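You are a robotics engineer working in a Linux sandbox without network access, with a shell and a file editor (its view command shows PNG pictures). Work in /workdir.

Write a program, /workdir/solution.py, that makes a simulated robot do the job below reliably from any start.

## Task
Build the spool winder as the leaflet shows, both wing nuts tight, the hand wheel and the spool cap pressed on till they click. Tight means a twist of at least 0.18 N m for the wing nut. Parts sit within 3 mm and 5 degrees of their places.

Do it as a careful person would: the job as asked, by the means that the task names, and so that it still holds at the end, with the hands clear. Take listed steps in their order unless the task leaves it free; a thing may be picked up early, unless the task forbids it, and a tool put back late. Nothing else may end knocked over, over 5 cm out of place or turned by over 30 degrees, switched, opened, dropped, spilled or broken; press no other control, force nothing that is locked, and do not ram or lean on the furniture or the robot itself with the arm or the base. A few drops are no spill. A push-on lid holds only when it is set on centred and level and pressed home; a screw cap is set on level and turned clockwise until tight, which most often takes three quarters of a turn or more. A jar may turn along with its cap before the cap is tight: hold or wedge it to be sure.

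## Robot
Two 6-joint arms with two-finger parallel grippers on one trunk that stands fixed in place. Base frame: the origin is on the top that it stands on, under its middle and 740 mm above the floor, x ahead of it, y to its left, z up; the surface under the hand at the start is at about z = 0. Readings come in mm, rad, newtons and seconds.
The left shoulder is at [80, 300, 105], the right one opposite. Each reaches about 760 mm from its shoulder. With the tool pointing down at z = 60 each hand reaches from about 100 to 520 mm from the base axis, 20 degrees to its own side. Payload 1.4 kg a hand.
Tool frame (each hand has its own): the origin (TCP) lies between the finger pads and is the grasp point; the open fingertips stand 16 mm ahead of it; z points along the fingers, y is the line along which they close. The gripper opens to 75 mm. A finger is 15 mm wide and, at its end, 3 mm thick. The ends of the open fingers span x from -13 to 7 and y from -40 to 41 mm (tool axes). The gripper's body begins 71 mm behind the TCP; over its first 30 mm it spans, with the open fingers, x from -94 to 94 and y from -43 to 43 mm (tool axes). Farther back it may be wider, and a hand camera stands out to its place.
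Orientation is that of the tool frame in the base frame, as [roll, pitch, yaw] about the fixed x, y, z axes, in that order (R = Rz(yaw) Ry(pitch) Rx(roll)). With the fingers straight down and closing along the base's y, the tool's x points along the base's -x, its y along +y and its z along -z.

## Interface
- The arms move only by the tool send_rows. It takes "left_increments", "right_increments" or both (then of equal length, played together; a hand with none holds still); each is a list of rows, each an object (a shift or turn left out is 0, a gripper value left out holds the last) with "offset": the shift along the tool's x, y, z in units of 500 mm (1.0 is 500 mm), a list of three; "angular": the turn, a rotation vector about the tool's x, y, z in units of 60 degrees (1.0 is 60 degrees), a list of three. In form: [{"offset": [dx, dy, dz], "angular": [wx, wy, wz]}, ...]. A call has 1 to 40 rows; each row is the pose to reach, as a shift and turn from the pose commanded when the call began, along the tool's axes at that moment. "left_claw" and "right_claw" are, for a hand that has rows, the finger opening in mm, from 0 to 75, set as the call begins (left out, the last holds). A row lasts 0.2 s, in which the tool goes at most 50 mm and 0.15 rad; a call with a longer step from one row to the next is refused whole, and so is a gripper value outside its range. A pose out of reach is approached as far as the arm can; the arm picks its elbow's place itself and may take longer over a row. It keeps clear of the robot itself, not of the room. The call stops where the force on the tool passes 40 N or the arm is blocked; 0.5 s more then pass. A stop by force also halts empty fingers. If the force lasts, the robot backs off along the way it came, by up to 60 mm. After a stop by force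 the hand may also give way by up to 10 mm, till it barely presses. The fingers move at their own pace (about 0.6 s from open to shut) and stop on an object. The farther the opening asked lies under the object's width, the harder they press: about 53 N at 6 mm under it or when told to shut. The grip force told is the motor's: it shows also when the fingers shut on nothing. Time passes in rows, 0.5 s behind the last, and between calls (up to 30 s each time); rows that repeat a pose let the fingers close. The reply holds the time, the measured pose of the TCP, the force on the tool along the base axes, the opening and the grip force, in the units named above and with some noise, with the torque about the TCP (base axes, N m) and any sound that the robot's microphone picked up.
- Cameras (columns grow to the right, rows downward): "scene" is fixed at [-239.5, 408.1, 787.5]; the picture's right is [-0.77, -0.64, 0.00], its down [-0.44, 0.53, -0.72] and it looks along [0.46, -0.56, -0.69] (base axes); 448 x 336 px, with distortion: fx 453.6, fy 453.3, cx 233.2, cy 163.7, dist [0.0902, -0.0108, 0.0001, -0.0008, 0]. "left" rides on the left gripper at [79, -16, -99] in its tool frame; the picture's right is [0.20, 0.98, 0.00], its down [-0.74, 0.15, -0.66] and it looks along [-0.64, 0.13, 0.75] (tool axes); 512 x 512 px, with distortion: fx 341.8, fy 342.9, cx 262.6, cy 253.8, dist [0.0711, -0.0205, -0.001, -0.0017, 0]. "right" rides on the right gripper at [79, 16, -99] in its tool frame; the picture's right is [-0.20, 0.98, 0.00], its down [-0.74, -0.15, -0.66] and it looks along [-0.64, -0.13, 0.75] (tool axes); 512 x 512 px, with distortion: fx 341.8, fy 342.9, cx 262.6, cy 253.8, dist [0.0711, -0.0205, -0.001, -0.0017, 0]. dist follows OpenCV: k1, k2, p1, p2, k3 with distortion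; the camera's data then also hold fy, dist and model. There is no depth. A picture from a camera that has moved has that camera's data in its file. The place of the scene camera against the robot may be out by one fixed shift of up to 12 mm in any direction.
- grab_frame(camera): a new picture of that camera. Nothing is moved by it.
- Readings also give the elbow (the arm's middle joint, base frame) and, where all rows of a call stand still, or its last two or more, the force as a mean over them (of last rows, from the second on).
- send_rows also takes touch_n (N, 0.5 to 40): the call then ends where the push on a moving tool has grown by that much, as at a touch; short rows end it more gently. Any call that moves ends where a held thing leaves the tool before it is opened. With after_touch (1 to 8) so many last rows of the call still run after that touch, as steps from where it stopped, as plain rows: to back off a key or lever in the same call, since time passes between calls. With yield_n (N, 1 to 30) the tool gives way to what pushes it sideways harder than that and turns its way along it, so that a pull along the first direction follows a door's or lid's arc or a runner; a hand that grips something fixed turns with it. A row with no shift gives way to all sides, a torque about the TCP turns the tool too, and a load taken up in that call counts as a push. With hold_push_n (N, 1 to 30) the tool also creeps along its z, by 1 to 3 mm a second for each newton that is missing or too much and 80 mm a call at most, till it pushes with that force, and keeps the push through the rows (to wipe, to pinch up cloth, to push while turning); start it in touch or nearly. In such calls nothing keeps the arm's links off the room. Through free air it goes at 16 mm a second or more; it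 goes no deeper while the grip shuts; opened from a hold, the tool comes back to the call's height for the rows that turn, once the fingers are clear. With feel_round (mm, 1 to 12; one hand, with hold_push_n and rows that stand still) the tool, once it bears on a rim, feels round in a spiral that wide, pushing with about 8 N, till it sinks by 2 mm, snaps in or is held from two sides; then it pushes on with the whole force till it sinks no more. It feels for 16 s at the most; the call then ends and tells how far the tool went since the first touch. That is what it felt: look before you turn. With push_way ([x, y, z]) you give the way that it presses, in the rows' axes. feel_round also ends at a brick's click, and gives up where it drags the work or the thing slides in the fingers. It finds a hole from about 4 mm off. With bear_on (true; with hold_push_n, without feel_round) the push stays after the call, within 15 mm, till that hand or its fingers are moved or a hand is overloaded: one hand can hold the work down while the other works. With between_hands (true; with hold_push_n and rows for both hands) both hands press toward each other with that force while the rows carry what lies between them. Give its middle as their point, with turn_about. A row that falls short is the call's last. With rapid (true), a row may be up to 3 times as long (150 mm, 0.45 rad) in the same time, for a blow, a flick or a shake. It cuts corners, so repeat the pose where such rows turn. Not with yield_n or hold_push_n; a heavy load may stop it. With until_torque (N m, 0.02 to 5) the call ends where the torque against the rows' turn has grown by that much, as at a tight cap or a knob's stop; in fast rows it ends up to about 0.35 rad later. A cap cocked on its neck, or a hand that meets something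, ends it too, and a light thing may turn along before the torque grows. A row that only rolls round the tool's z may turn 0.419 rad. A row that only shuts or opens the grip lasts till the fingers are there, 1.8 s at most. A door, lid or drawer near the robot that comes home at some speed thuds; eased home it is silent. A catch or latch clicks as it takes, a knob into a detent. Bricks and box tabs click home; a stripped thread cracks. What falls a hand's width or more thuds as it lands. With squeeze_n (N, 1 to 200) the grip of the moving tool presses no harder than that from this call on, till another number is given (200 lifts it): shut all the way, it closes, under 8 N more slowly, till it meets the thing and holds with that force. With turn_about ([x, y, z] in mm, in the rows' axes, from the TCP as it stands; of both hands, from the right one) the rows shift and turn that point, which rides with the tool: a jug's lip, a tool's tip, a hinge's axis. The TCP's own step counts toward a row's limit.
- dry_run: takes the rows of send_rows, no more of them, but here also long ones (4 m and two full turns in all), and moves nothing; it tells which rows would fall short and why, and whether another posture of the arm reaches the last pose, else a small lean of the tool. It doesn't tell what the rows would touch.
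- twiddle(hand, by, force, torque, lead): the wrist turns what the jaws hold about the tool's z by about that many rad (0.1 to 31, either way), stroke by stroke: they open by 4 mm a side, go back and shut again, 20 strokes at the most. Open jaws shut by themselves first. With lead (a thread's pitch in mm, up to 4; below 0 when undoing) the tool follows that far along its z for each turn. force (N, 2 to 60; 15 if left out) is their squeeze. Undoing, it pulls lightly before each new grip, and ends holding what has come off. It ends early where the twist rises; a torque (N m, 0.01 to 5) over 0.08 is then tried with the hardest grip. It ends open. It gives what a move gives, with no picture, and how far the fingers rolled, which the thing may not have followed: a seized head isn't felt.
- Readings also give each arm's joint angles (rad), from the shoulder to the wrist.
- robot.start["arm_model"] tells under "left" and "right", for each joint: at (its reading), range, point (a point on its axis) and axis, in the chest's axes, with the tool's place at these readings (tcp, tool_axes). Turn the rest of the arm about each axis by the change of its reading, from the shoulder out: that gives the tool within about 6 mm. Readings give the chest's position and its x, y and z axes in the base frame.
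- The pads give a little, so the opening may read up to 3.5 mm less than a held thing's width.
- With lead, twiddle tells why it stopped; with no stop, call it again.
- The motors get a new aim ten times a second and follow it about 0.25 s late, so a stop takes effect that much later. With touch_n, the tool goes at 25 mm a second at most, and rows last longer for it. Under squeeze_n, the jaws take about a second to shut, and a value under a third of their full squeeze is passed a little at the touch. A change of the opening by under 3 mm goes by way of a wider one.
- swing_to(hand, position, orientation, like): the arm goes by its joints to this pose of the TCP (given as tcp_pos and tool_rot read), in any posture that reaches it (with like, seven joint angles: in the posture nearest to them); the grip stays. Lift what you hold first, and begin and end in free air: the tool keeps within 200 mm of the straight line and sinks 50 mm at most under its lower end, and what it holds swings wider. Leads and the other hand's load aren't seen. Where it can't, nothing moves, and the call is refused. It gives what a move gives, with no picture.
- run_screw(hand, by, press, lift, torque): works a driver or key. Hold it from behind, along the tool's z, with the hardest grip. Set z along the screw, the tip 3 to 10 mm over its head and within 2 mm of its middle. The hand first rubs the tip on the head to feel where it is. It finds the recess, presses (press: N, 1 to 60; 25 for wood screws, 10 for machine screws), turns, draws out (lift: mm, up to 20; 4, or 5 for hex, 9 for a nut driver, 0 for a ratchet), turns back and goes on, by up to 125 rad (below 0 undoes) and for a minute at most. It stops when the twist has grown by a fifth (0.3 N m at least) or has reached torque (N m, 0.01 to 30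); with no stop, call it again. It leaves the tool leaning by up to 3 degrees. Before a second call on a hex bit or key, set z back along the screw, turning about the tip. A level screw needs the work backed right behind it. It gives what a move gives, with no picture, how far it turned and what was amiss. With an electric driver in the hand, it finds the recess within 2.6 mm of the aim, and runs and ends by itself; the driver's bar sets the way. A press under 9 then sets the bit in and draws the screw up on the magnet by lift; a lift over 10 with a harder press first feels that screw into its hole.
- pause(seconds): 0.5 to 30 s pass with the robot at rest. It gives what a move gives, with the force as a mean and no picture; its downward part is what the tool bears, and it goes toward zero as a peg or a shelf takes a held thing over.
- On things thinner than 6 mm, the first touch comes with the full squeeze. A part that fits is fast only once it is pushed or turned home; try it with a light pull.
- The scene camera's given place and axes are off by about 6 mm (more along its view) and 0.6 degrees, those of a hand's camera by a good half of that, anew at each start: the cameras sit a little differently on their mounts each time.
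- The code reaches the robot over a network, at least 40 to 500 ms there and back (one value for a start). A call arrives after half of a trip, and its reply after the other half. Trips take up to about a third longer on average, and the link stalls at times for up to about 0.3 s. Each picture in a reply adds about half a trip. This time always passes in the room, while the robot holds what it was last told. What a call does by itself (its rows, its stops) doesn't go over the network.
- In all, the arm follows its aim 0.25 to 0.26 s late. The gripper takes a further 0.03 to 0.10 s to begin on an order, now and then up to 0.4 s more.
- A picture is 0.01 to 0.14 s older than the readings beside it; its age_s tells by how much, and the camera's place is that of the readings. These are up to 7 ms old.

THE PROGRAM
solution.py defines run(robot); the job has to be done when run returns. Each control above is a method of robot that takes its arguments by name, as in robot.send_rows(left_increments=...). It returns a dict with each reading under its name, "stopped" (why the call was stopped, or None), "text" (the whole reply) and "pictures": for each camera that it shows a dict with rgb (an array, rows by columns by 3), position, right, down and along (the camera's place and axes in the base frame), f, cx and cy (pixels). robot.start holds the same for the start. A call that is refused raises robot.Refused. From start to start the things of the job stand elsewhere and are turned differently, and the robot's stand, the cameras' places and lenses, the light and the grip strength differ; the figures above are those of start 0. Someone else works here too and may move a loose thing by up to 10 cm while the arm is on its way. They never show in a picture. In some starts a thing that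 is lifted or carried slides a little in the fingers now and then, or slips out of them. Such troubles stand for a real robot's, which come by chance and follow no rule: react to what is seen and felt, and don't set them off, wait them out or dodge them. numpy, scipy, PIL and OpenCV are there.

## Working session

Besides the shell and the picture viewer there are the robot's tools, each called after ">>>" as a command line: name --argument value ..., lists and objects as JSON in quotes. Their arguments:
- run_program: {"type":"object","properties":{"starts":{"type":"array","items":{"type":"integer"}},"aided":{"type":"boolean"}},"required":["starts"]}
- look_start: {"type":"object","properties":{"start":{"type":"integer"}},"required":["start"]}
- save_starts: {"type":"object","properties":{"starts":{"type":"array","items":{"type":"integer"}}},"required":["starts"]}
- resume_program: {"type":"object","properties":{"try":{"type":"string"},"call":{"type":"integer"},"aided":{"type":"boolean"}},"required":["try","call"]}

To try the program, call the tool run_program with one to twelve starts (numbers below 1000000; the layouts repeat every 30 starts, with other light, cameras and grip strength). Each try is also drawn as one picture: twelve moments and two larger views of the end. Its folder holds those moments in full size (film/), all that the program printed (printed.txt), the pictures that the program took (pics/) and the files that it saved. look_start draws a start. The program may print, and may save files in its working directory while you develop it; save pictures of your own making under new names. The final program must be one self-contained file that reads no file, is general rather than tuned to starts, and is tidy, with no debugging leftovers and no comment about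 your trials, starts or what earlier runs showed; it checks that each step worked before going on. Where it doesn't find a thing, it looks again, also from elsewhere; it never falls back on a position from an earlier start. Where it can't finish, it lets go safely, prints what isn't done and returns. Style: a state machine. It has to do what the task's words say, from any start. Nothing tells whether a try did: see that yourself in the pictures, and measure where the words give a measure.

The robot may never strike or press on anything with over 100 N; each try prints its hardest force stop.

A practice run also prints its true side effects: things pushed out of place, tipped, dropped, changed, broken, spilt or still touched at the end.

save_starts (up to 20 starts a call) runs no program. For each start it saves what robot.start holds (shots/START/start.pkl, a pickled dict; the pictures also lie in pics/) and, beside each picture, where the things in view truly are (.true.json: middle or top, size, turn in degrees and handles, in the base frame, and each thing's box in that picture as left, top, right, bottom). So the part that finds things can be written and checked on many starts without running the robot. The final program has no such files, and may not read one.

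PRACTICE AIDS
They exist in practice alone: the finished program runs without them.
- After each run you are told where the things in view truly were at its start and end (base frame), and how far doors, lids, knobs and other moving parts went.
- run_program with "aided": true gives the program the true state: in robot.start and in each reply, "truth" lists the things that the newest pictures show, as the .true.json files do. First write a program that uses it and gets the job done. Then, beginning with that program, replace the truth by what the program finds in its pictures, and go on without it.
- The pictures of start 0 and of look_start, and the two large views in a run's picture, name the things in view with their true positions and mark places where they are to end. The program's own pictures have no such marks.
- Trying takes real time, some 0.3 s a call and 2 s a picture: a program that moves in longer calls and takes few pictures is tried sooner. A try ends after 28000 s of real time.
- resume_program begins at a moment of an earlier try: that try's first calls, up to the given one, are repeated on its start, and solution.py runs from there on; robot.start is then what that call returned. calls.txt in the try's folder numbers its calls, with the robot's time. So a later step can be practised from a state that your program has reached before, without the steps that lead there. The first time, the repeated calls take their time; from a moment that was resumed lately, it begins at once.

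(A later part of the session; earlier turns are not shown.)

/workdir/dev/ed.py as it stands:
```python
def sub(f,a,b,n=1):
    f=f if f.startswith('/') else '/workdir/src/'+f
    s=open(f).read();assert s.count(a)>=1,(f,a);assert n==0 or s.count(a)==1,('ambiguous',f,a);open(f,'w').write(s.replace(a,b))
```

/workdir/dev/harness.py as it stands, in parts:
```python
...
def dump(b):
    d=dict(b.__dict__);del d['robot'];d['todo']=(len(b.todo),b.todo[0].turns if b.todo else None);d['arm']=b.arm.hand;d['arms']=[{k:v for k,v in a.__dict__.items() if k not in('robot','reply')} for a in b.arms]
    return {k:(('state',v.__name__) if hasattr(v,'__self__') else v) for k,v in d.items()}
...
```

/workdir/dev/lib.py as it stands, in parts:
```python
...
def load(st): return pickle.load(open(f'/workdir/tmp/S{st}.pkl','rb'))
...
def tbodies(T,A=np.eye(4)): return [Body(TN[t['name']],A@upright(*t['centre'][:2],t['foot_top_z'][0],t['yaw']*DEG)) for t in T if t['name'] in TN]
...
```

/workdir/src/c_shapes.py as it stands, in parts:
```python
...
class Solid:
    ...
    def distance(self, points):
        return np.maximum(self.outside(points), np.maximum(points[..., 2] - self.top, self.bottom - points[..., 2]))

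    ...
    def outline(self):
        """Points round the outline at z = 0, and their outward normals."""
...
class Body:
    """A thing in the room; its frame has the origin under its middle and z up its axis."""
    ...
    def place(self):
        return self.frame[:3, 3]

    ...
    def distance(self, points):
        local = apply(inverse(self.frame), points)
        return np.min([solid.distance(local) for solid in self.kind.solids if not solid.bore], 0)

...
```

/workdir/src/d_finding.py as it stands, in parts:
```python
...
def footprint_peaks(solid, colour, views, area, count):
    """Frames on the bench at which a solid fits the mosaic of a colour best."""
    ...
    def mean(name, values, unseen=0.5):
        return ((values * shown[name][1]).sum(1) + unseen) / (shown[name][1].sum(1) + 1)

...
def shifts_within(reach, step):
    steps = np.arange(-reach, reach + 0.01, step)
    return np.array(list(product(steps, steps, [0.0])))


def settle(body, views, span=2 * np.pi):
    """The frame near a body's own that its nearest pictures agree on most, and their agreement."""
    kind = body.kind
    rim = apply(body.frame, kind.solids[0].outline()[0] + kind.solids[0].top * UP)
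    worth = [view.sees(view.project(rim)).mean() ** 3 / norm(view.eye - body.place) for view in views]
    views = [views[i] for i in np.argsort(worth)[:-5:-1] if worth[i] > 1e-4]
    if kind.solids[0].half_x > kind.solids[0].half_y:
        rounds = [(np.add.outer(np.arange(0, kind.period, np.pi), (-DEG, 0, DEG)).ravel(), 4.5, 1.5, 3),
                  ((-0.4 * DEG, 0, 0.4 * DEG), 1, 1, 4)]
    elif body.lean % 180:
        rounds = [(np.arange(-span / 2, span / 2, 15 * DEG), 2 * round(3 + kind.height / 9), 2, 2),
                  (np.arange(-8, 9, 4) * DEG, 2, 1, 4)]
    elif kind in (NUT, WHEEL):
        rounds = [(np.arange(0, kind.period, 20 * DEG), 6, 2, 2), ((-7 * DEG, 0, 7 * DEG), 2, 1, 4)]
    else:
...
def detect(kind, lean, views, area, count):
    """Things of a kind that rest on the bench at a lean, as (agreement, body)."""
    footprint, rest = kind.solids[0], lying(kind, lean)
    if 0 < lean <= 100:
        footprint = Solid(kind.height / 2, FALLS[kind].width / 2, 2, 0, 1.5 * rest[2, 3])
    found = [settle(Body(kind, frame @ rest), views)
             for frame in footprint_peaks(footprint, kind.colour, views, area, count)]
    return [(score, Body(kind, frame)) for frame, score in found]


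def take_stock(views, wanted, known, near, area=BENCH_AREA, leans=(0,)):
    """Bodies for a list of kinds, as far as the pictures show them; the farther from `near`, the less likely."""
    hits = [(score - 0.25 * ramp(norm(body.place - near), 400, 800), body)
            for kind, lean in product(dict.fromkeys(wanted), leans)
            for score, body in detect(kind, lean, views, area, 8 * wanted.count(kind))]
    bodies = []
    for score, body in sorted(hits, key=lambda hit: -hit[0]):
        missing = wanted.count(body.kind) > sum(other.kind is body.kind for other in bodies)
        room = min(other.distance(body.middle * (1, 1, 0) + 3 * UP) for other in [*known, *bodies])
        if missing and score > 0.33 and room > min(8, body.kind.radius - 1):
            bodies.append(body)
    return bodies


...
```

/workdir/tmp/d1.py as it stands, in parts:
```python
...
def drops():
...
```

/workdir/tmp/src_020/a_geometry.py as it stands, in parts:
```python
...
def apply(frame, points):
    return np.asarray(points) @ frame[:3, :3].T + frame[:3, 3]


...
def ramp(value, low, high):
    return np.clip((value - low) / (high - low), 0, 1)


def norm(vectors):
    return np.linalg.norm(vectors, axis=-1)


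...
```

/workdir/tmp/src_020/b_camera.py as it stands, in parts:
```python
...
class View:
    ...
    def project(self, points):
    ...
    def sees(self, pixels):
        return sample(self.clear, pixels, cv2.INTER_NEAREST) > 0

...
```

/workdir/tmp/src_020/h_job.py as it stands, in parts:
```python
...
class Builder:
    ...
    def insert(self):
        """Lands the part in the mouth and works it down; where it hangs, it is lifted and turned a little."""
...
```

```bash
cd /workdir; grep -B14 -m1 "SETBACK" runs/020_start19/out.txt | cut -c1-170; echo; grep -B32 -m1 "SETBACK insert the spool cap" runs/020_start21/out.txt | cut -c1-170; grep -A28 -m1 "SETBACK insert the spool cap" runs/020_start21/out.txt | cut -c1-170; echo; grep -B16 -A6 -m1 "SETBACK start_thread" runs/020_start16/out.txt | cut -c1-170; cat tmp/st.py; python3 tmp/st.py "020*" | cut -c1-200
```

```text
 525  1181       TRUE [0.14 0.56 1.1 ] yaw 3.0 tilt 0 | mine [-0.    0.02  2.11]
 526  1183 regrip 2.11 [ 0.15 -0.55  0.45] 12.2
 527  1189    wound [-0.68  0.01  1.97] 0.06
 530  1198    base [ 0.63 -0.61 -0.01] yaw 0.33 z -0.77 0.69
 530  1198    on seat [0.   0.08 1.17] 0.53
 530  1198       TRUE [-0.02 -0.42  0.1 ] yaw -176.0 tilt 0 | mine [0.   0.08 1.17]
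 531  1200 regrip 1.17 [ 1.19 -0.78  0.41] 12.3
 532  1206    wound [-0.82  0.01  1.13] 0.09
 535  1214    base [-0.43 -0.68  0.17] yaw 0.22 z -0.60 0.72
 535  1214    on seat [0.   0.04 1.03] 0.62
 535  1214       TRUE [0.14 0.56 0.1 ] yaw 4.0 tilt 0 | mine [0.   0.04 1.03]
 536  1216 regrip 1.03 [ 0.15  0.48 -0.22] 12.3
 537  1222    wound [-2.3   9.13  0.62] 0.06
 540  1231    base [ 0.95  3.87 -0.11] yaw -10.34 z -0.72 0.34
 540  1231 SETBACK regrip the base is not where it was

 668  1481 == spool right [ 513.5 -306.     0. ] cost 0.1 tilt 10 turn 135 
 671  1488 seen [0.67 0.83 0.  ] yaw -0.0 0.88 0.81
 673  1493 closed 56.6 off [-2.36 -0.25 -4.43] [-2.23 -0.07 -4.19]
 676  1500    in hand [0.69 0.06 0.45] [ 0.02 -0.09  0.  ] 0.78
 676  1500       TRUE [-0.25 -1.43 38.3 ] yaw -136.0 tilt 0 | mine [-0.97 -0.53 38.12]
 676  1500    base [0.85 0.29 0.6 ] yaw 0.06 z 0.60 0.85
 678  1504    base [ 0.86 -0.41  0.01] yaw -0.06 z 0.63 0.79
 678  1504    miss [-1.71  0.62  0.  ] gap 0.78
 680  1508    base [-0.87  0.41 -0.05] yaw 0.17 z 0.58 0.8
 680  1508    miss [ 0.21 -0.47  0.  ] gap 0.87
 681  1510 landed -7.08 [-1.0, -1.1, -0.7]
 682  1512    sunk [-0.83 -1.59 10.92] [0.1, 1.1, 0.7]
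 683  1514    sunk [-0.67 -1.3   2.22] [0.0, -1.3, -0.5]
 684  1516    sunk [-0.16 -0.36 -0.7 ] [1.5, 1.0, 3.0]
 685  1518    pressed 4 [-0.03 -0.54 -1.13] [-0.6, -0.4, 4.9] False
 689  1524    base [ 0.04  0.48 -0.04] yaw 0.12 z 0.53 0.67
 689  1524    on seat [-0.18 -0.12 -1.17] 0.59
 689  1524       TRUE [-0.25 -1.43  0.3 ] yaw -136.0 tilt 0 | mine [-0.18 -0.12 -1.17]
 689  1524 VERIFY spool -1.17 0.59
 689  1524 == spool cap right [ 398.5 -300.     0. ] cost 1.4 tilt 10 turn 135 
 691  1530 seen [ 1.45  0.14 -0.  ] yaw 0.0 0.8 0.89
 693  1535 closed 24.6 off [-0.87  1.24 -1.63] [-0.96  1.33 -1.65]
 696  1541    in hand [ 0.16 -0.14 -0.26] [ 0.01  0.31 -0.  ] 1.0
 696  1541    base [ 0.26 -0.05  0.19] yaw -0.09 z 0.16 0.79
 698  1545    base [ 0.77 -0.6   0.01] yaw -0.15 z 0.17 0.79
 698  1545    miss [-2.11  0.66  0.  ] gap 1.0
 700  1549    base [-0.45 -0.08 -0.14] yaw 0.11 z -0.00 0.8
 700  1549    miss [ 0.29  0.5  -0.  ] gap 1.08
 701  1552 landed -0.4 [0.3, 0.0, 3.5]
 702  1554    sunk [-2.24  1.54  7.45] [0.1, 0.1, 3.9]
 703  1554    base [-0.18  0.48 -0.  ] yaw -0.08 z -0.02 0.77
 703  1554    in hand [-0.42  0.05  0.42] [ 0.    0.22 -0.  ] 0.97
 703  1554 SETBACK insert the spool cap does not go down
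 703  1554 SETBACK insert the spool cap does not go down
 707  1562    in hand [ 0.23 -0.02 -0.32] [ 0.01  0.19 -0.  ] 1.0
 707  1562    base [0.16 0.23 0.31] yaw -0.13 z 0.29 0.83
 709  1566    base [ 0.44 -0.98 -0.15] yaw -0.08 z 0.15 0.82
 709  1566    miss [-2.13  0.66  0.  ] gap 0.51
 711  1569    base [-0.55  0.53  0.31] yaw -0.03 z 0.45 0.84
 711  1569    miss [1.01 0.35 0.  ] gap 0.73
 713  1573    base [ 0.09 -0.33 -0.07] yaw -0.05 z 0.36 0.85
 713  1573    miss [0.78 0.14 0.  ] gap 0.73
 715  1577    base [ 0.04  0.03 -0.18] yaw 0.02 z 0.13 0.85
 715  1577    miss [0.85 0.81 0.  ] gap 1.56
 717  1581    base [-0.38  0.21  0.12] yaw 0.02 z 0.21 0.83
 717  1581    miss [0.96 0.64 0.  ] gap 1.5
 719  1585    base [0.39 0.32 0.04] yaw 0.06 z 0.25 0.84
 719  1585    miss [-0.25 -0.3   0.  ] gap 1.53
 720  1588 landed -2.43 [-0.6, -1.8, 1.3]
 721  1590    sunk [-0.06  0.04  0.88] [1.9, 1.3, 3.2]
 722  1592    pressed 8 [-0.38 -0.34 -0.16] [1.1, 0.9, 7.9] False
 723  1594   !! send_rows None ['heard: snap']
 723  1594    pressed 12 [ 0.69  0.15 -1.76] [-0.5, 0.9, 12.2] True
 727  1600    base [-0.85 -0.26 -0.04] yaw 0.24 z 0.20 0.85
 727  1600    on seat [0.05 0.06 0.77] 0.83
 727  1600 VERIFY spool cap 0.77 0.83
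 727  1600 == guide post right [ 409.  -182.5    0. ] cost 0.0 tilt 10 turn 135 
 729  1604 seen [ 0.93  0.14 -0.  ] yaw 0.0 0.97 0.84
 731  1610 closed 14.4 off [-1.29  1.04 -2.8 ] [-1.5   1.38 -2.81]
 734  1616    in hand [ 0.55 -0.13  0.06] [-0.07 -0.08  0.  ] 0.89
 734  1616       TRUE [ 0.67 -4.1  21.8 ] yaw 173.0 tilt 0 | mine [ 0.6  -2.06 21.59]
 734  1616    base [ 1.97 -0.15  0.11] yaw -0.04 z 0.11 0.84

 320   514 seen [-0.22  0.43  0.  ] yaw 7.0 0.67 0.57
 322   519 closed 12.3 off [-0.34  0.53 -0.27] [-0.46  0.76  0.14]
 325   526    in hand [1.17 0.01 0.07] [0.   0.01 0.  ] 0.82
 325   526       TRUE [-2.17 -2.6  21.1 ] yaw -152.0 tilt 1 | mine [-2.27 -1.93 20.9 ]
 325   526    base [ 0.53 -0.94  0.15] yaw -0.34 z 0.13 0.85
 327   529    base [-0.59  0.34  0.07] yaw 0.18 z 0.18 0.85
 327   529    miss [-0.41  0.9   0.  ] gap 4.29
 329   532    base [0.49 0.25 0.15] yaw -0.10 z 0.30 0.88
 329   532    miss [-1.82 -1.33  0.  ] gap 4.24
 331   536    base [ 0.03 -0.77 -0.21] yaw 0.05 z 0.10 0.8
 331   536    miss [-0.42 -0.29  0.  ] gap 3.98
 332   538 landed -1.74 [-1.5, -0.3, 0.4]
 336   548    base [ 0.18 -0.62  0.26] yaw 0.30 z 0.39 0.77
 336   548    in hand [-0.44  0.32  1.01] [-0.   -0.03 -0.  ] 0.73
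 336   548       TRUE [0.02 0.36 5.1 ] yaw 26.0 tilt 0 | mine [1.04 0.73 5.4 ]
 336   548 thread [1.04 0.73 5.4 ]
 336   548 SETBACK start_thread the wing nut is beside its stud
 340   560    in hand [ 0.26 -0.16 -0.08] [ 0.  0. -0.] 0.62
 340   560       TRUE [-194.46  207.52  -37.9 ] yaw -147.0 tilt 0 | mine [  3.11 -22.48  14.51]
 340   560    base [1.81 6.37 0.09] yaw 9.24 z 0.46 0.27
 340   560 SETBACK align the base is not where it was
 354   598 SETBACK search a pose is out of reach
 354   598 SETBACK recover a pose is out of reach
import glob,re,sys,collections,numpy as np
D=collections.defaultdict(lambda:collections.defaultdict(list))
num=lambda s:[float(x) for x in re.findall(r'-?\d+\.?\d*(?:e-?\d+)?',s)]
for f in sorted(sum((glob.glob(f'runs/{p}/out.txt') for p in sys.argv[1:]),[])):
    k='?'
    for l in open(f):
        l=l[10:].strip()
        if l.startswith('=='): k=re.split(' left| right',l[3:])[0]
        elif l.startswith('seen'): n=num(l);D['seen score'][k].append(n[-2]);D['seen share'][k].append(n[-1])
        elif l.startswith('in hand'): D['hand share'][k].append(num(l)[-1])
        elif l.startswith('base'): D['base share'][k].append(num(l)[-1]);D['base z'][k].append(num(l)[-2])
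        elif l.startswith('VERIFY'): D['ver level'][k].append(num(l)[-2]);D['ver share'][k].append(num(l)[-1])
        elif l.startswith('pressed'): D['press z'][k].append(num(l)[3])
for k in D['ver level']:
    print(f'{k[:12]:12s}',' | '.join(m+' '+' '.join('%.2f'%x for x in (sorted(D[m][k])[:3] if 'z' not in m and 'level' not in m else [min(D[m][k]),max(D[m][k])])) for m in D if D[m][k]))
axle         seen score 0.01 0.01 0.18 | seen share 0.04 0.08 0.75 | hand share 0.58 0.59 0.62 | base share 0.81 0.83 0.85 | base z -1.02 1.00 | press z -1.80 0.93 | ver level -0.35 0.18 | ver share 0
crank gear   seen score 0.88 0.89 0.90 | seen share 0.58 0.67 0.68 | hand share 0.41 0.49 0.62 | base share 0.78 0.81 0.81 | base z -0.84 1.31 | press z -1.10 -0.05 | ver level -0.64 0.23 | ver share 
small idler  seen score 0.77 0.78 0.78 | seen share 0.85 0.86 0.92 | hand share 0.63 0.67 0.72 | base share 0.76 0.78 0.81 | base z -0.59 1.61 | press z -1.59 -0.22 | ver level -0.51 -0.20 | ver share
large idler  seen score 0.80 0.80 0.81 | seen share 0.76 0.77 0.85 | hand share 0.72 0.73 0.79 | base share 0.67 0.76 0.80 | base z -0.70 1.60 | press z -1.45 0.10 | ver level -0.61 0.04 | ver share 0
spindle gear seen score 0.75 0.78 0.78 | seen share 0.87 0.87 0.88 | hand share 0.87 0.88 0.88 | base share 0.73 0.76 0.77 | base z -0.69 1.69 | press z -1.49 0.10 | ver level -0.24 0.17 | ver share 0
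pillar       seen score 0.00 0.00 0.63 | seen share 0.00 0.29 0.82 | hand share 0.73 0.74 0.77 | base share 0.71 0.72 0.73 | base z -1.10 0.61 | press z -1.41 0.31 | ver level -0.99 0.13 | ver share 0
bridge       seen score 0.52 0.62 0.63 | seen share 0.88 0.92 0.94 | hand share 0.87 0.93 0.94 | base share 0.59 0.67 0.68 | base z -0.56 1.34 | press z -1.00 -0.47 | ver level -0.30 0.23 | ver share 
wing nut     seen score 0.00 0.38 0.41 | seen share 0.26 0.36 0.40 | hand share 0.53 0.56 0.57 | base share 0.27 0.34 0.69 | base z -1.14 1.09 | ver level -0.52 1.08 | ver share 0.60 0.65 0.66
collar       seen score 0.95 0.96 0.96 | seen share 0.83 0.85 0.97 | hand share 0.75 0.78 0.88 | base share 0.77 0.80 0.80 | base z -0.63 0.43 | press z -1.20 0.03 | ver level -0.60 0.65 | ver share 0
hand wheel   seen score 0.73 0.73 0.74 | seen share 0.89 0.90 0.92 | hand share 0.79 0.83 0.87 | base share 0.73 0.75 0.76 | base z -0.55 0.48 | press z -0.64 -0.25 | ver level 0.23 0.39 | ver share 0
spool        seen score 0.88 0.96 0.96 | seen share 0.81 0.84 0.90 | hand share 0.78 0.85 0.86 | base share 0.55 0.67 0.70 | base z -0.37 0.63 | press z -1.13 -0.10 | ver level -1.17 1.36 | ver share 
spool cap    seen score 0.75 0.80 0.89 | seen share 0.83 0.89 0.91 | hand share 0.89 0.95 0.97 | base share 0.61 0.67 0.69 | base z -0.49 0.80 | press z -1.76 -0.16 | ver level 0.37 0.77 | ver share 0
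guide post   seen score 0.84 0.94 0.97 | seen share 0.70 0.75 0.84 | hand share 0.85 0.86 0.88 | base share 0.75 0.77 0.78 | base z -0.63 0.73 | press z -1.32 -0.27 | ver level -0.56 0.08 | ver share 
guide roller seen score 0.94 0.94 0.96 | seen share 0.90 0.91 0.92 | hand share 0.76 0.86 | base share 0.78 0.82 0.82 | base z -0.83 0.56 | press z -0.32 0.19 | ver level -0.19 0.16 | ver share 0.73 0
```

```bash
cd /workdir; cat > tmp/d3.py <<'EOF'
import sys;sys.path.insert(0,'/workdir/tmp')
from d1 import *
D=drops();i=int(sys.argv[1])
def es(b,V,B):
    rim=apply(b.frame,b.kind.skin);W=[v.sees(v.project(rim)).mean()**3/norm(v.eye-b.place) for v in V]
    return [fit(V[j],b,(3,3,0,0,0,.05),B,search=shifts_within(2,.5))[1] for j in np.argsort(W)[:-3:-1] if W[j]>1e-3]
for k in list(dict.fromkeys(d[1] for d in D))[i::2]:
    if k not in (PILLAR,ROLLER,SMALL_IDLER,POST,CAP,NUT,WHEEL): continue
    o=''
    for s,kk,p0,V,B,t in D:
        if kk is not k or not t: continue
        c=np.array(t['centre']);o+=f"\n   {s} t{t['tilt']}:"
        for lean in (0,*FALLS[k].rests):
            H=[h for h in detect(k,lean,V,c[:2]+[[-60],[60]],3) if norm((h[1].middle-c)[:2])<20]
            if H: sc,b=max(H,key=lambda h:h[0]);o+=f"  {lean}={sc:.2f}/"+','.join('%.2f'%x for x in es(b,V,B))
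    print(k.name,o,flush=True)
EOF
(python3 tmp/d3.py 0 > tmp/o0.txt & python3 tmp/d3.py 1 > tmp/o1.txt; wait); cat tmp/o0.txt tmp/o1.txt
```

```text
small idler 
   0 t180:  0=0.90/0.29,0.33  90=0.60/0.57,0.53  180=0.92/1.00,1.00
   1 t0:  0=0.80/1.00,0.95  90=0.78/0.52,0.46  180=0.75/1.00,1.00
   11 t180:  0=0.73/0.43,0.53  90=0.82/0.58,0.62  180=0.89/1.00,1.00
   2 t0:  0=0.89/1.00,0.99  90=0.51/0.65,0.52  180=0.85/1.00,1.00
   3 t0:  0=0.74/0.89,0.93  90=0.40/0.53,0.41  180=0.70/1.00,1.00
   5 t180:  0=0.82/0.38,0.49  90=0.75/0.59,0.55  180=0.88/1.00,1.00
   7 t0:  0=0.70/0.76,0.85  90=0.71/0.72,0.80  180=0.66/0.83,1.00
   8 t180:  0=0.00/  90=0.61/  180=0.48/
pillar 
   0 t90:  0=0.46/0.53,0.51  90=0.96/0.85,0.81
   1 t180:  0=0.46/0.90,0.93  90=0.59/0.78,0.45
   11 t90:  0=0.44/0.69,0.58  90=0.89/0.75,0.97
   2 t0:  0=0.87/0.83,0.96  90=0.83/0.77,0.82
   3 t0:  0=0.59/0.86  90=0.74/0.55
   5 t0:  0=0.56/0.96,0.86  90=0.65/0.70,0.47
   7 t90:  0=0.47/0.37,0.37  90=0.96/0.78,0.81
   8 t0:  0=0.94/0.94,0.96  90=0.73/0.49,0.39
hand wheel 
   1 t0:  0=0.68/0.93,0.94  152=0.49/0.65,0.39
   3 t0:  0=0.78/0.87,0.95  152=0.60/0.54,0.52
   5 t0:  0=0.64/  152=0.46/
   8 t152:  0=0.00/  152=0.00/
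guide post 
   0 t0:  0=0.92/0.86,0.89  90=0.45/0.24,0.34
   1 t77:  0=0.44/0.27,0.34  90=0.70/0.41,0.39
   11 t90:  0=0.60/0.36  90=0.91/0.91
   2 t80:  0=0.43/0.39,0.32  90=0.83/0.73,0.72
   5 t90:  0=0.40/0.58,0.24  90=0.92/0.79,0.77
   7 t0:  0=0.92/0.88,0.89  90=0.40/0.29,0.16
   8 t90:  0=0.28/0.20,0.25  90=0.90/0.72,0.77
wing nut 
   0 t90:  0=0.35/0.51,0.73  90=0.53/0.57,0.50  123=0.45/0.64,0.54
   1 t123:  0=0.41/0.59,0.70  90=0.38/0.49,0.75  123=0.48/0.73,1.00
   3 t90:  0=0.45/0.52,0.52  90=0.75/0.74,0.75  123=0.50/0.34,0.47
   5 t90:  0=0.53/0.54  90=0.72/  123=0.67/
   8 t0:  0=0.81/0.79,0.82  90=0.45/0.50,0.54  123=0.54/0.58,0.58
   8 t0:  0=0.79/0.77,0.67  90=0.42/0.45,0.40  123=0.58/0.48,0.51
spool cap 
   1 t0:  0=0.82/0.97  90=0.77/0.45  180=0.50/0.64
   3 t180:  0=0.77/0.68,0.74  90=0.76/0.46,0.52  180=0.80/0.98,0.98
   8 t180:  0=0.72/0.67,0.72  90=0.69/0.60,0.50  180=0.73/0.96,0.96
guide roller 
   0 t180:  0=0.62/0.96  90=0.69/0.63
   1 t90:  0=0.56/  90=0.72/
   11 t0:  0=1.07/0.96,0.98  90=0.79/0.66,0.76
   3 t90:  0=0.47/0.54,0.63  90=0.87/0.86,0.93
   5 t0:  0=1.01/0.98,0.98  90=0.93/0.72,0.77
   7 t0:  0=1.02/0.97,0.95  90=0.69/0.46,0.56
   8 t0:  0=0.75/1.00,1.00  90=0.91/0.61
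```

```bash
cd /workdir; cat > tmp/e.py <<'EOF'
import sys;sys.path.insert(0,'dev')
from ed import sub
f='src/d_finding.py'
sub(f,'''def settle(body, views, span=2 * np.pi):
    """The frame near a body's own that its nearest pictures agree on most, and their agreement."""
    kind = body.kind
    rim = apply(body.frame, kind.solids[0].outline()[0] + kind.solids[0].top * UP)
    worth = [view.sees(view.project(rim)).mean() ** 3 / norm(view.eye - body.place) for view in views]
    views = [views[i] for i in np.argsort(worth)[:-5:-1] if worth[i] > 1e-4]
''','''def best_views(body, views):
    """The few pictures that show a body most fully and from nearest."""
    solid = body.kind.solids[0]
    rim = apply(body.frame, solid.outline()[0] + solid.top * UP)
    worth = [view.sees(view.project(rim)).mean() ** 3 / norm(view.eye - body.place) for view in views]
    return [views[i] for i in np.argsort(worth)[:-5:-1] if worth[i] > 1e-4]


def settle(body, views, span=2 * np.pi):
    """The frame near a body's own that the colours in its pictures agree on most, and their agreement."""
    kind, views = body.kind, best_views(body, views)
''')
sub(f,'''    """Things of a kind that rest on the bench at a lean, as (agreement, body)."""
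''','''    """Things of a kind that rest on the bench at a lean, as (agreement of colours and edges, body)."""
''')
sub(f,'''    found = [settle(Body(kind, frame @ rest), views)
             for frame in footprint_peaks(footprint, kind.colour, views, area, count)]
    return [(score, Body(kind, frame)) for frame, score in found]
''','''    for peak in footprint_peaks(footprint, kind.colour, views, area, count):
        frame, score = settle(Body(kind, peak @ rest), views)
        if score > 0.3:
            body = Body(kind, frame)
            share = np.mean([fit(view, body, (3, 3, 0, 0, 0, 0.05), search=shifts_within(2, 0.5))[1]
                             for view in best_views(body, views)[:2]])
            yield score * ramp(share, -0.2, 0.85) - 0.03 * (lean > 0), body
''')
sub(f,'score > 0.33 and room','score > 0.28 and room')
EOF
python3 tmp/e.py; cat > tmp/d4.py <<'EOF'
import sys; sys.path.insert(0,'dev')
import lib
from lib import *
det=lib.detect
for st in map(int,sys.argv[1:]):
    V,M,T=load(st);t=time.process_time();H=[]
    def d(*a):
        r=list(det(*a));H.extend(r);return r
    lib.detect=d
    B=take_stock(V,[BASE],ROBOT_PARTS,np.zeros(3));B+=take_stock(V,[HOLDER]+[s.kind for s in LEAFLET if s.kind is not AXLE],ROBOT_PARTS+B,B[0].place)
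    TB=[b for b in tbodies(T) if b.kind is not AXLE];sc={id(b):s for s,b in H};o=''
    for b in B:
        e=min([norm(b.place[:2]-x.place[:2]) for x in TB if x.kind is b.kind],default=999)
        if e>6 or sc[id(b)]<.5: o+=f' {b.kind.name}@{b.place[:2].round()} e{e:.0f} s{sc[id(b)]:.2f};'
    for x in TB:
        if not any(b.kind is x.kind and norm(b.place[:2]-x.place[:2])<10 for b in B): o+=f' MISSED {x.kind.name}{x.place[:2].round()}'
    R=sorted([(s-0.25*ramp(norm(b.place-B[0].place),400,800),b) for s,b in H if min(x.distance(b.middle*(1,1,0)+3*UP) for x in B+ROBOT_PARTS)>min(8,b.kind.radius-1)],key=lambda h:-h[0])[:2]
    print(st,len(B),'%.0fs'%(time.process_time()-t),o,'| rivals',*[f'{b.kind.name} {s:.2f}/{min([sc[id(x)] for x in B if x.kind is b.kind],default=0):.2f}' for s,b in R],flush=True)
    pickle.dump([(b.kind.name,b.frame) for b in B],open(f'tmp/B{st}.pkl','wb'))
EOF
(python3 tmp/d4.py 0 1 2 3 4 5 6 7 8 9 10 11 > tmp/o0.txt 2>&1 & python3 tmp/d4.py 12 13 14 16 18 19 20 21 22 23 26 28 > tmp/o1.txt 2>&1; wait); cat tmp/o0.txt tmp/o1.txt
```

```text
0 17 22s  axle holder@[ 255. -355.] e999 s0.92; spool cap@[ 446. -407.] e999 s0.44; | rivals guide post 0.46/0.94 guide post 0.41/0.94
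1 17 24s  | rivals wing nut 0.46/0.53 wing nut 0.41/0.53
2 17 25s  axle holder@[ 255. -456.] e999 s0.98; spool cap@[ 235. -300.] e999 s0.85; wing nut@[340. 152.] e255 s0.78; hand wheel@[  92. -450.] e999 s0.69; | rivals guide post 0.43/0.93 wing nut 0.43/0.67
3 17 25s  axle holder@[ 247. -476.] e999 s1.00; | rivals guide post 0.46/0.86 guide post 0.44/0.86
4 17 23s  axle holder@[ 260. -456.] e999 s0.94; | rivals guide post 0.44/0.86 guide post 0.42/0.86
5 17 24s  | rivals guide post 0.44/0.94 guide post 0.41/0.94
6 17 24s  axle holder@[ 272. -585.] e999 s0.94; wing nut@[ 468. -186.] e2 s0.49; | rivals wing nut 0.41/0.49 guide post 0.39/0.89
7 17 22s  axle holder@[ 348. -310.] e999 s1.01; spool cap@[ 222. -372.] e999 s0.81; wing nut@[372. 189.] e999 s0.77; wing nut@[306. 200.] e999 s0.77; hand wheel@[ 308. -451.] e999 s0.70; | rivals guide post 0.45/0.92 guide post 0.43/0.92
8 17 21s  axle holder@[ 363. -255.] e999 s0.78; | rivals wing nut 0.44/0.90 wing nut 0.42/0.90
9 17 23s  | rivals wing nut 0.43/0.63 guide post 0.42/0.91
10 17 22s  | rivals wing nut 0.42/0.61 guide post 0.41/0.94
11 17 24s  axle holder@[ 255. -456.] e999 s0.97; | rivals guide post 0.44/0.86 guide post 0.41/0.86
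12 17 21s  axle holder@[ 152. -204.] e999 s1.00; spool cap@[ 238. -372.] e999 s0.85; hand wheel@[ 331. -231.] e999 s0.83; spindle gear@[246. 267.] e999 s0.68; | rivals guide post 0.44/0.87 wing nut 0.41/0.79
13 17 24s  axle holder@[ 245. -242.] e999 s0.79; wing nut@[131.  99.] e145 s0.71; spool cap@[ 603. -278.] e999 s0.55; hand wheel@[ 432. -233.] e999 s0.41; | rivals guide post 0.42/0.82 wing nut 0.38/0.71
14 17 25s  axle holder@[ 248. -580.] e999 s1.00; spool cap@[ 455. -554.] e999 s0.76; wing nut@[240. -46.] e147 s0.59; | rivals guide post 0.39/0.82 guide post 0.38/0.82
16 17 24s  axle holder@[ 282. -448.] e999 s0.91; spool cap@[ 200. -395.] e999 s0.84; hand wheel@[ 429. -432.] e999 s0.78; guide roller@[ 548. -488.] e1 s0.46; | rivals guide post 0.44/0.90 guide post 0.42/0.90
18 17 23s  | rivals guide post 0.47/0.85 wing nut 0.40/0.65
19 17 24s  axle holder@[ 244. -240.] e999 s0.76; | rivals wing nut 0.41/0.72 guide post 0.41/0.75
20 16 23s  axle holder@[ 146. -144.] e999 s0.92; MISSED pillar[154. 314.] | rivals wing nut 0.70/0.77 guide post 0.41/0.83
21 17 23s  axle holder@[ 262. -276.] e999 s0.94; spool cap@[ 398. -300.] e999 s0.84; hand wheel@[ 340. -378.] e999 s0.78; | rivals guide post 0.46/0.92 guide post 0.38/0.92
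22 17 22s  axle holder@[ 242. -579.] e999 s0.99; hand wheel@[ 349. -550.] e999 s0.85; spool cap@[ 229. -345.] e999 s0.82; wing nut@[262. -54.] e999 s0.76; wing nut@[ 148. -112.] e999 s0.62; | rivals guide post 0.41/0.90 axle holder 0.32/0.99
23 17 22s  axle holder@[ 276. -453.] e999 s0.97; hand wheel@[ 418. -482.] e999 s0.90; spool cap@[ 508. -502.] e999 s0.73; | rivals guide post 0.37/0.65 guide roller 0.33/1.03
26 17 23s  | rivals wing nut 0.50/0.65 wing nut 0.37/0.65
28 17 23s  axle holder@[ 249. -274.] e999 s0.80; spool cap@[ 338. -306.] e999 s0.80; | rivals wing nut 0.43/0.77 guide post 0.40/0.94Traceback (most recent call last):
  File "/workdir/tmp/e.py", line 4, in <module>
    sub(f,'''def settle(body, views, span=2 * np.pi):
    ~~~^^^^^^^^^^^^^^^^^^^^^^^^^^^^^^^^^^^^^^^^^^^^^^
        """The frame near a body's own that its nearest pictures agree on most, and their agreement."""
        ^^^^^^^^^^^^^^^^^^^^^^^^^^^^^^^^^^^^^^^^^^^^^^^^^^^^^^^^^^^^^^^^^^^^^^^^^^^^^^^^^^^^^^^^^^^^^^^
    ...<14 lines>...
        kind, views = body.kind, best_views(body, views)
        ^^^^^^^^^^^^^^^^^^^^^^^^^^^^^^^^^^^^^^^^^^^^^^^^
    ''')
    ^^^^
  File "/workdir/dev/ed.py", line 3, in sub
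    s=open(f).read();assert s.count(a)>=1,(f,a);assert n==0 or s.count(a)==1,('ambiguous',f,a);open(f,'w').write(s.replace(a,b))
      ~~~~^^^
FileNotFoundError: [Errno 2] No such file or directory: '/workdir/src/src/d_finding.py'
```

```bash
cd /workdir; sed -i "s#f='src/d_finding.py'#f='d_finding.py'#" tmp/e.py; python3 tmp/e.py && sed -i 's/if e>6 or sc/if 6<e<999 or sc/' tmp/d4.py && (python3 tmp/d4.py 0 1 2 3 4 5 6 7 8 9 10 11 > tmp/o0.txt 2>&1 & python3 tmp/d4.py 12 13 14 16 18 19 20 21 22 23 26 28 > tmp/o1.txt 2>&1; wait); cat tmp/o0.txt tmp/o1.txt
```

```text
0 17 22s  spool cap@[ 446. -407.] e999 s0.44; | rivals guide post 0.25/0.94 wing nut 0.23/0.59
1 17 24s  wing nut@[152.  62.] e1 s0.47; | rivals wing nut 0.35/0.47 wing nut 0.33/0.47
2 17 22s  wing nut@[340. 152.] e255 s0.74; | rivals wing nut 0.31/0.57 wing nut 0.25/0.57
3 17 22s  wing nut@[82. -8.] e1 s0.48; | rivals wing nut 0.24/0.48 guide post 0.20/0.86
4 17 22s  wing nut@[408. 106.] e2 s0.49; | rivals wing nut 0.23/0.49 guide post 0.19/0.80
5 17 19s  wing nut@[142. 136.] e0 s0.50; | rivals wing nut 0.26/0.50 guide post 0.22/0.94
6 17 22s  wing nut@[ 468. -186.] e2 s0.44; | rivals wing nut 0.19/0.44 guide post 0.18/0.89
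7 17 22s  | rivals wing nut 0.34/0.73 guide post 0.26/0.92
8 17 22s  | rivals wing nut 0.32/0.81 wing nut 0.30/0.81
9 17 23s  | rivals wing nut 0.43/0.56 guide post 0.27/0.91
10 17 22s  | rivals wing nut 0.33/0.59 wing nut 0.30/0.59
11 17 21s  | rivals wing nut 0.28/0.61 guide roller 0.24/1.07
12 17 23s  | rivals wing nut 0.30/0.68 wing nut 0.28/0.68
13 17 23s  wing nut@[131.  99.] e145 s0.61; hand wheel@[ 432. -233.] e999 s0.41; | rivals wing nut 0.28/0.61 wing nut 0.25/0.61
14 17 23s  wing nut@[240. -46.] e147 s0.53; wing nut@[ 121. -131.] e1 s0.46; | rivals guide roller 0.23/1.03 pillar 0.18/0.79
16 17 23s  guide roller@[ 548. -488.] e1 s0.46; | rivals wing nut 0.21/0.60 guide post 0.16/0.90
18 17 22s  | rivals wing nut 0.29/0.57 wing nut 0.27/0.57
19 17 20s  | rivals wing nut 0.31/0.61 wing nut 0.31/0.61
20 16 23s  MISSED pillar[154. 314.] | rivals wing nut 0.47/0.66 wing nut 0.30/0.66
21 17 22s  | rivals wing nut 0.33/0.56 wing nut 0.28/0.56
22 17 21s  | rivals guide post 0.19/0.90 axle holder 0.14/0.99
23 17 24s  wing nut@[434. 116.] e3 s0.48; | rivals guide post 0.24/0.65 wing nut 0.24/0.48
26 17 21s  | rivals wing nut 0.28/0.56 guide roller 0.24/1.00
28 17 21s  | rivals wing nut 0.31/0.71 wing nut 0.27/0.71
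```

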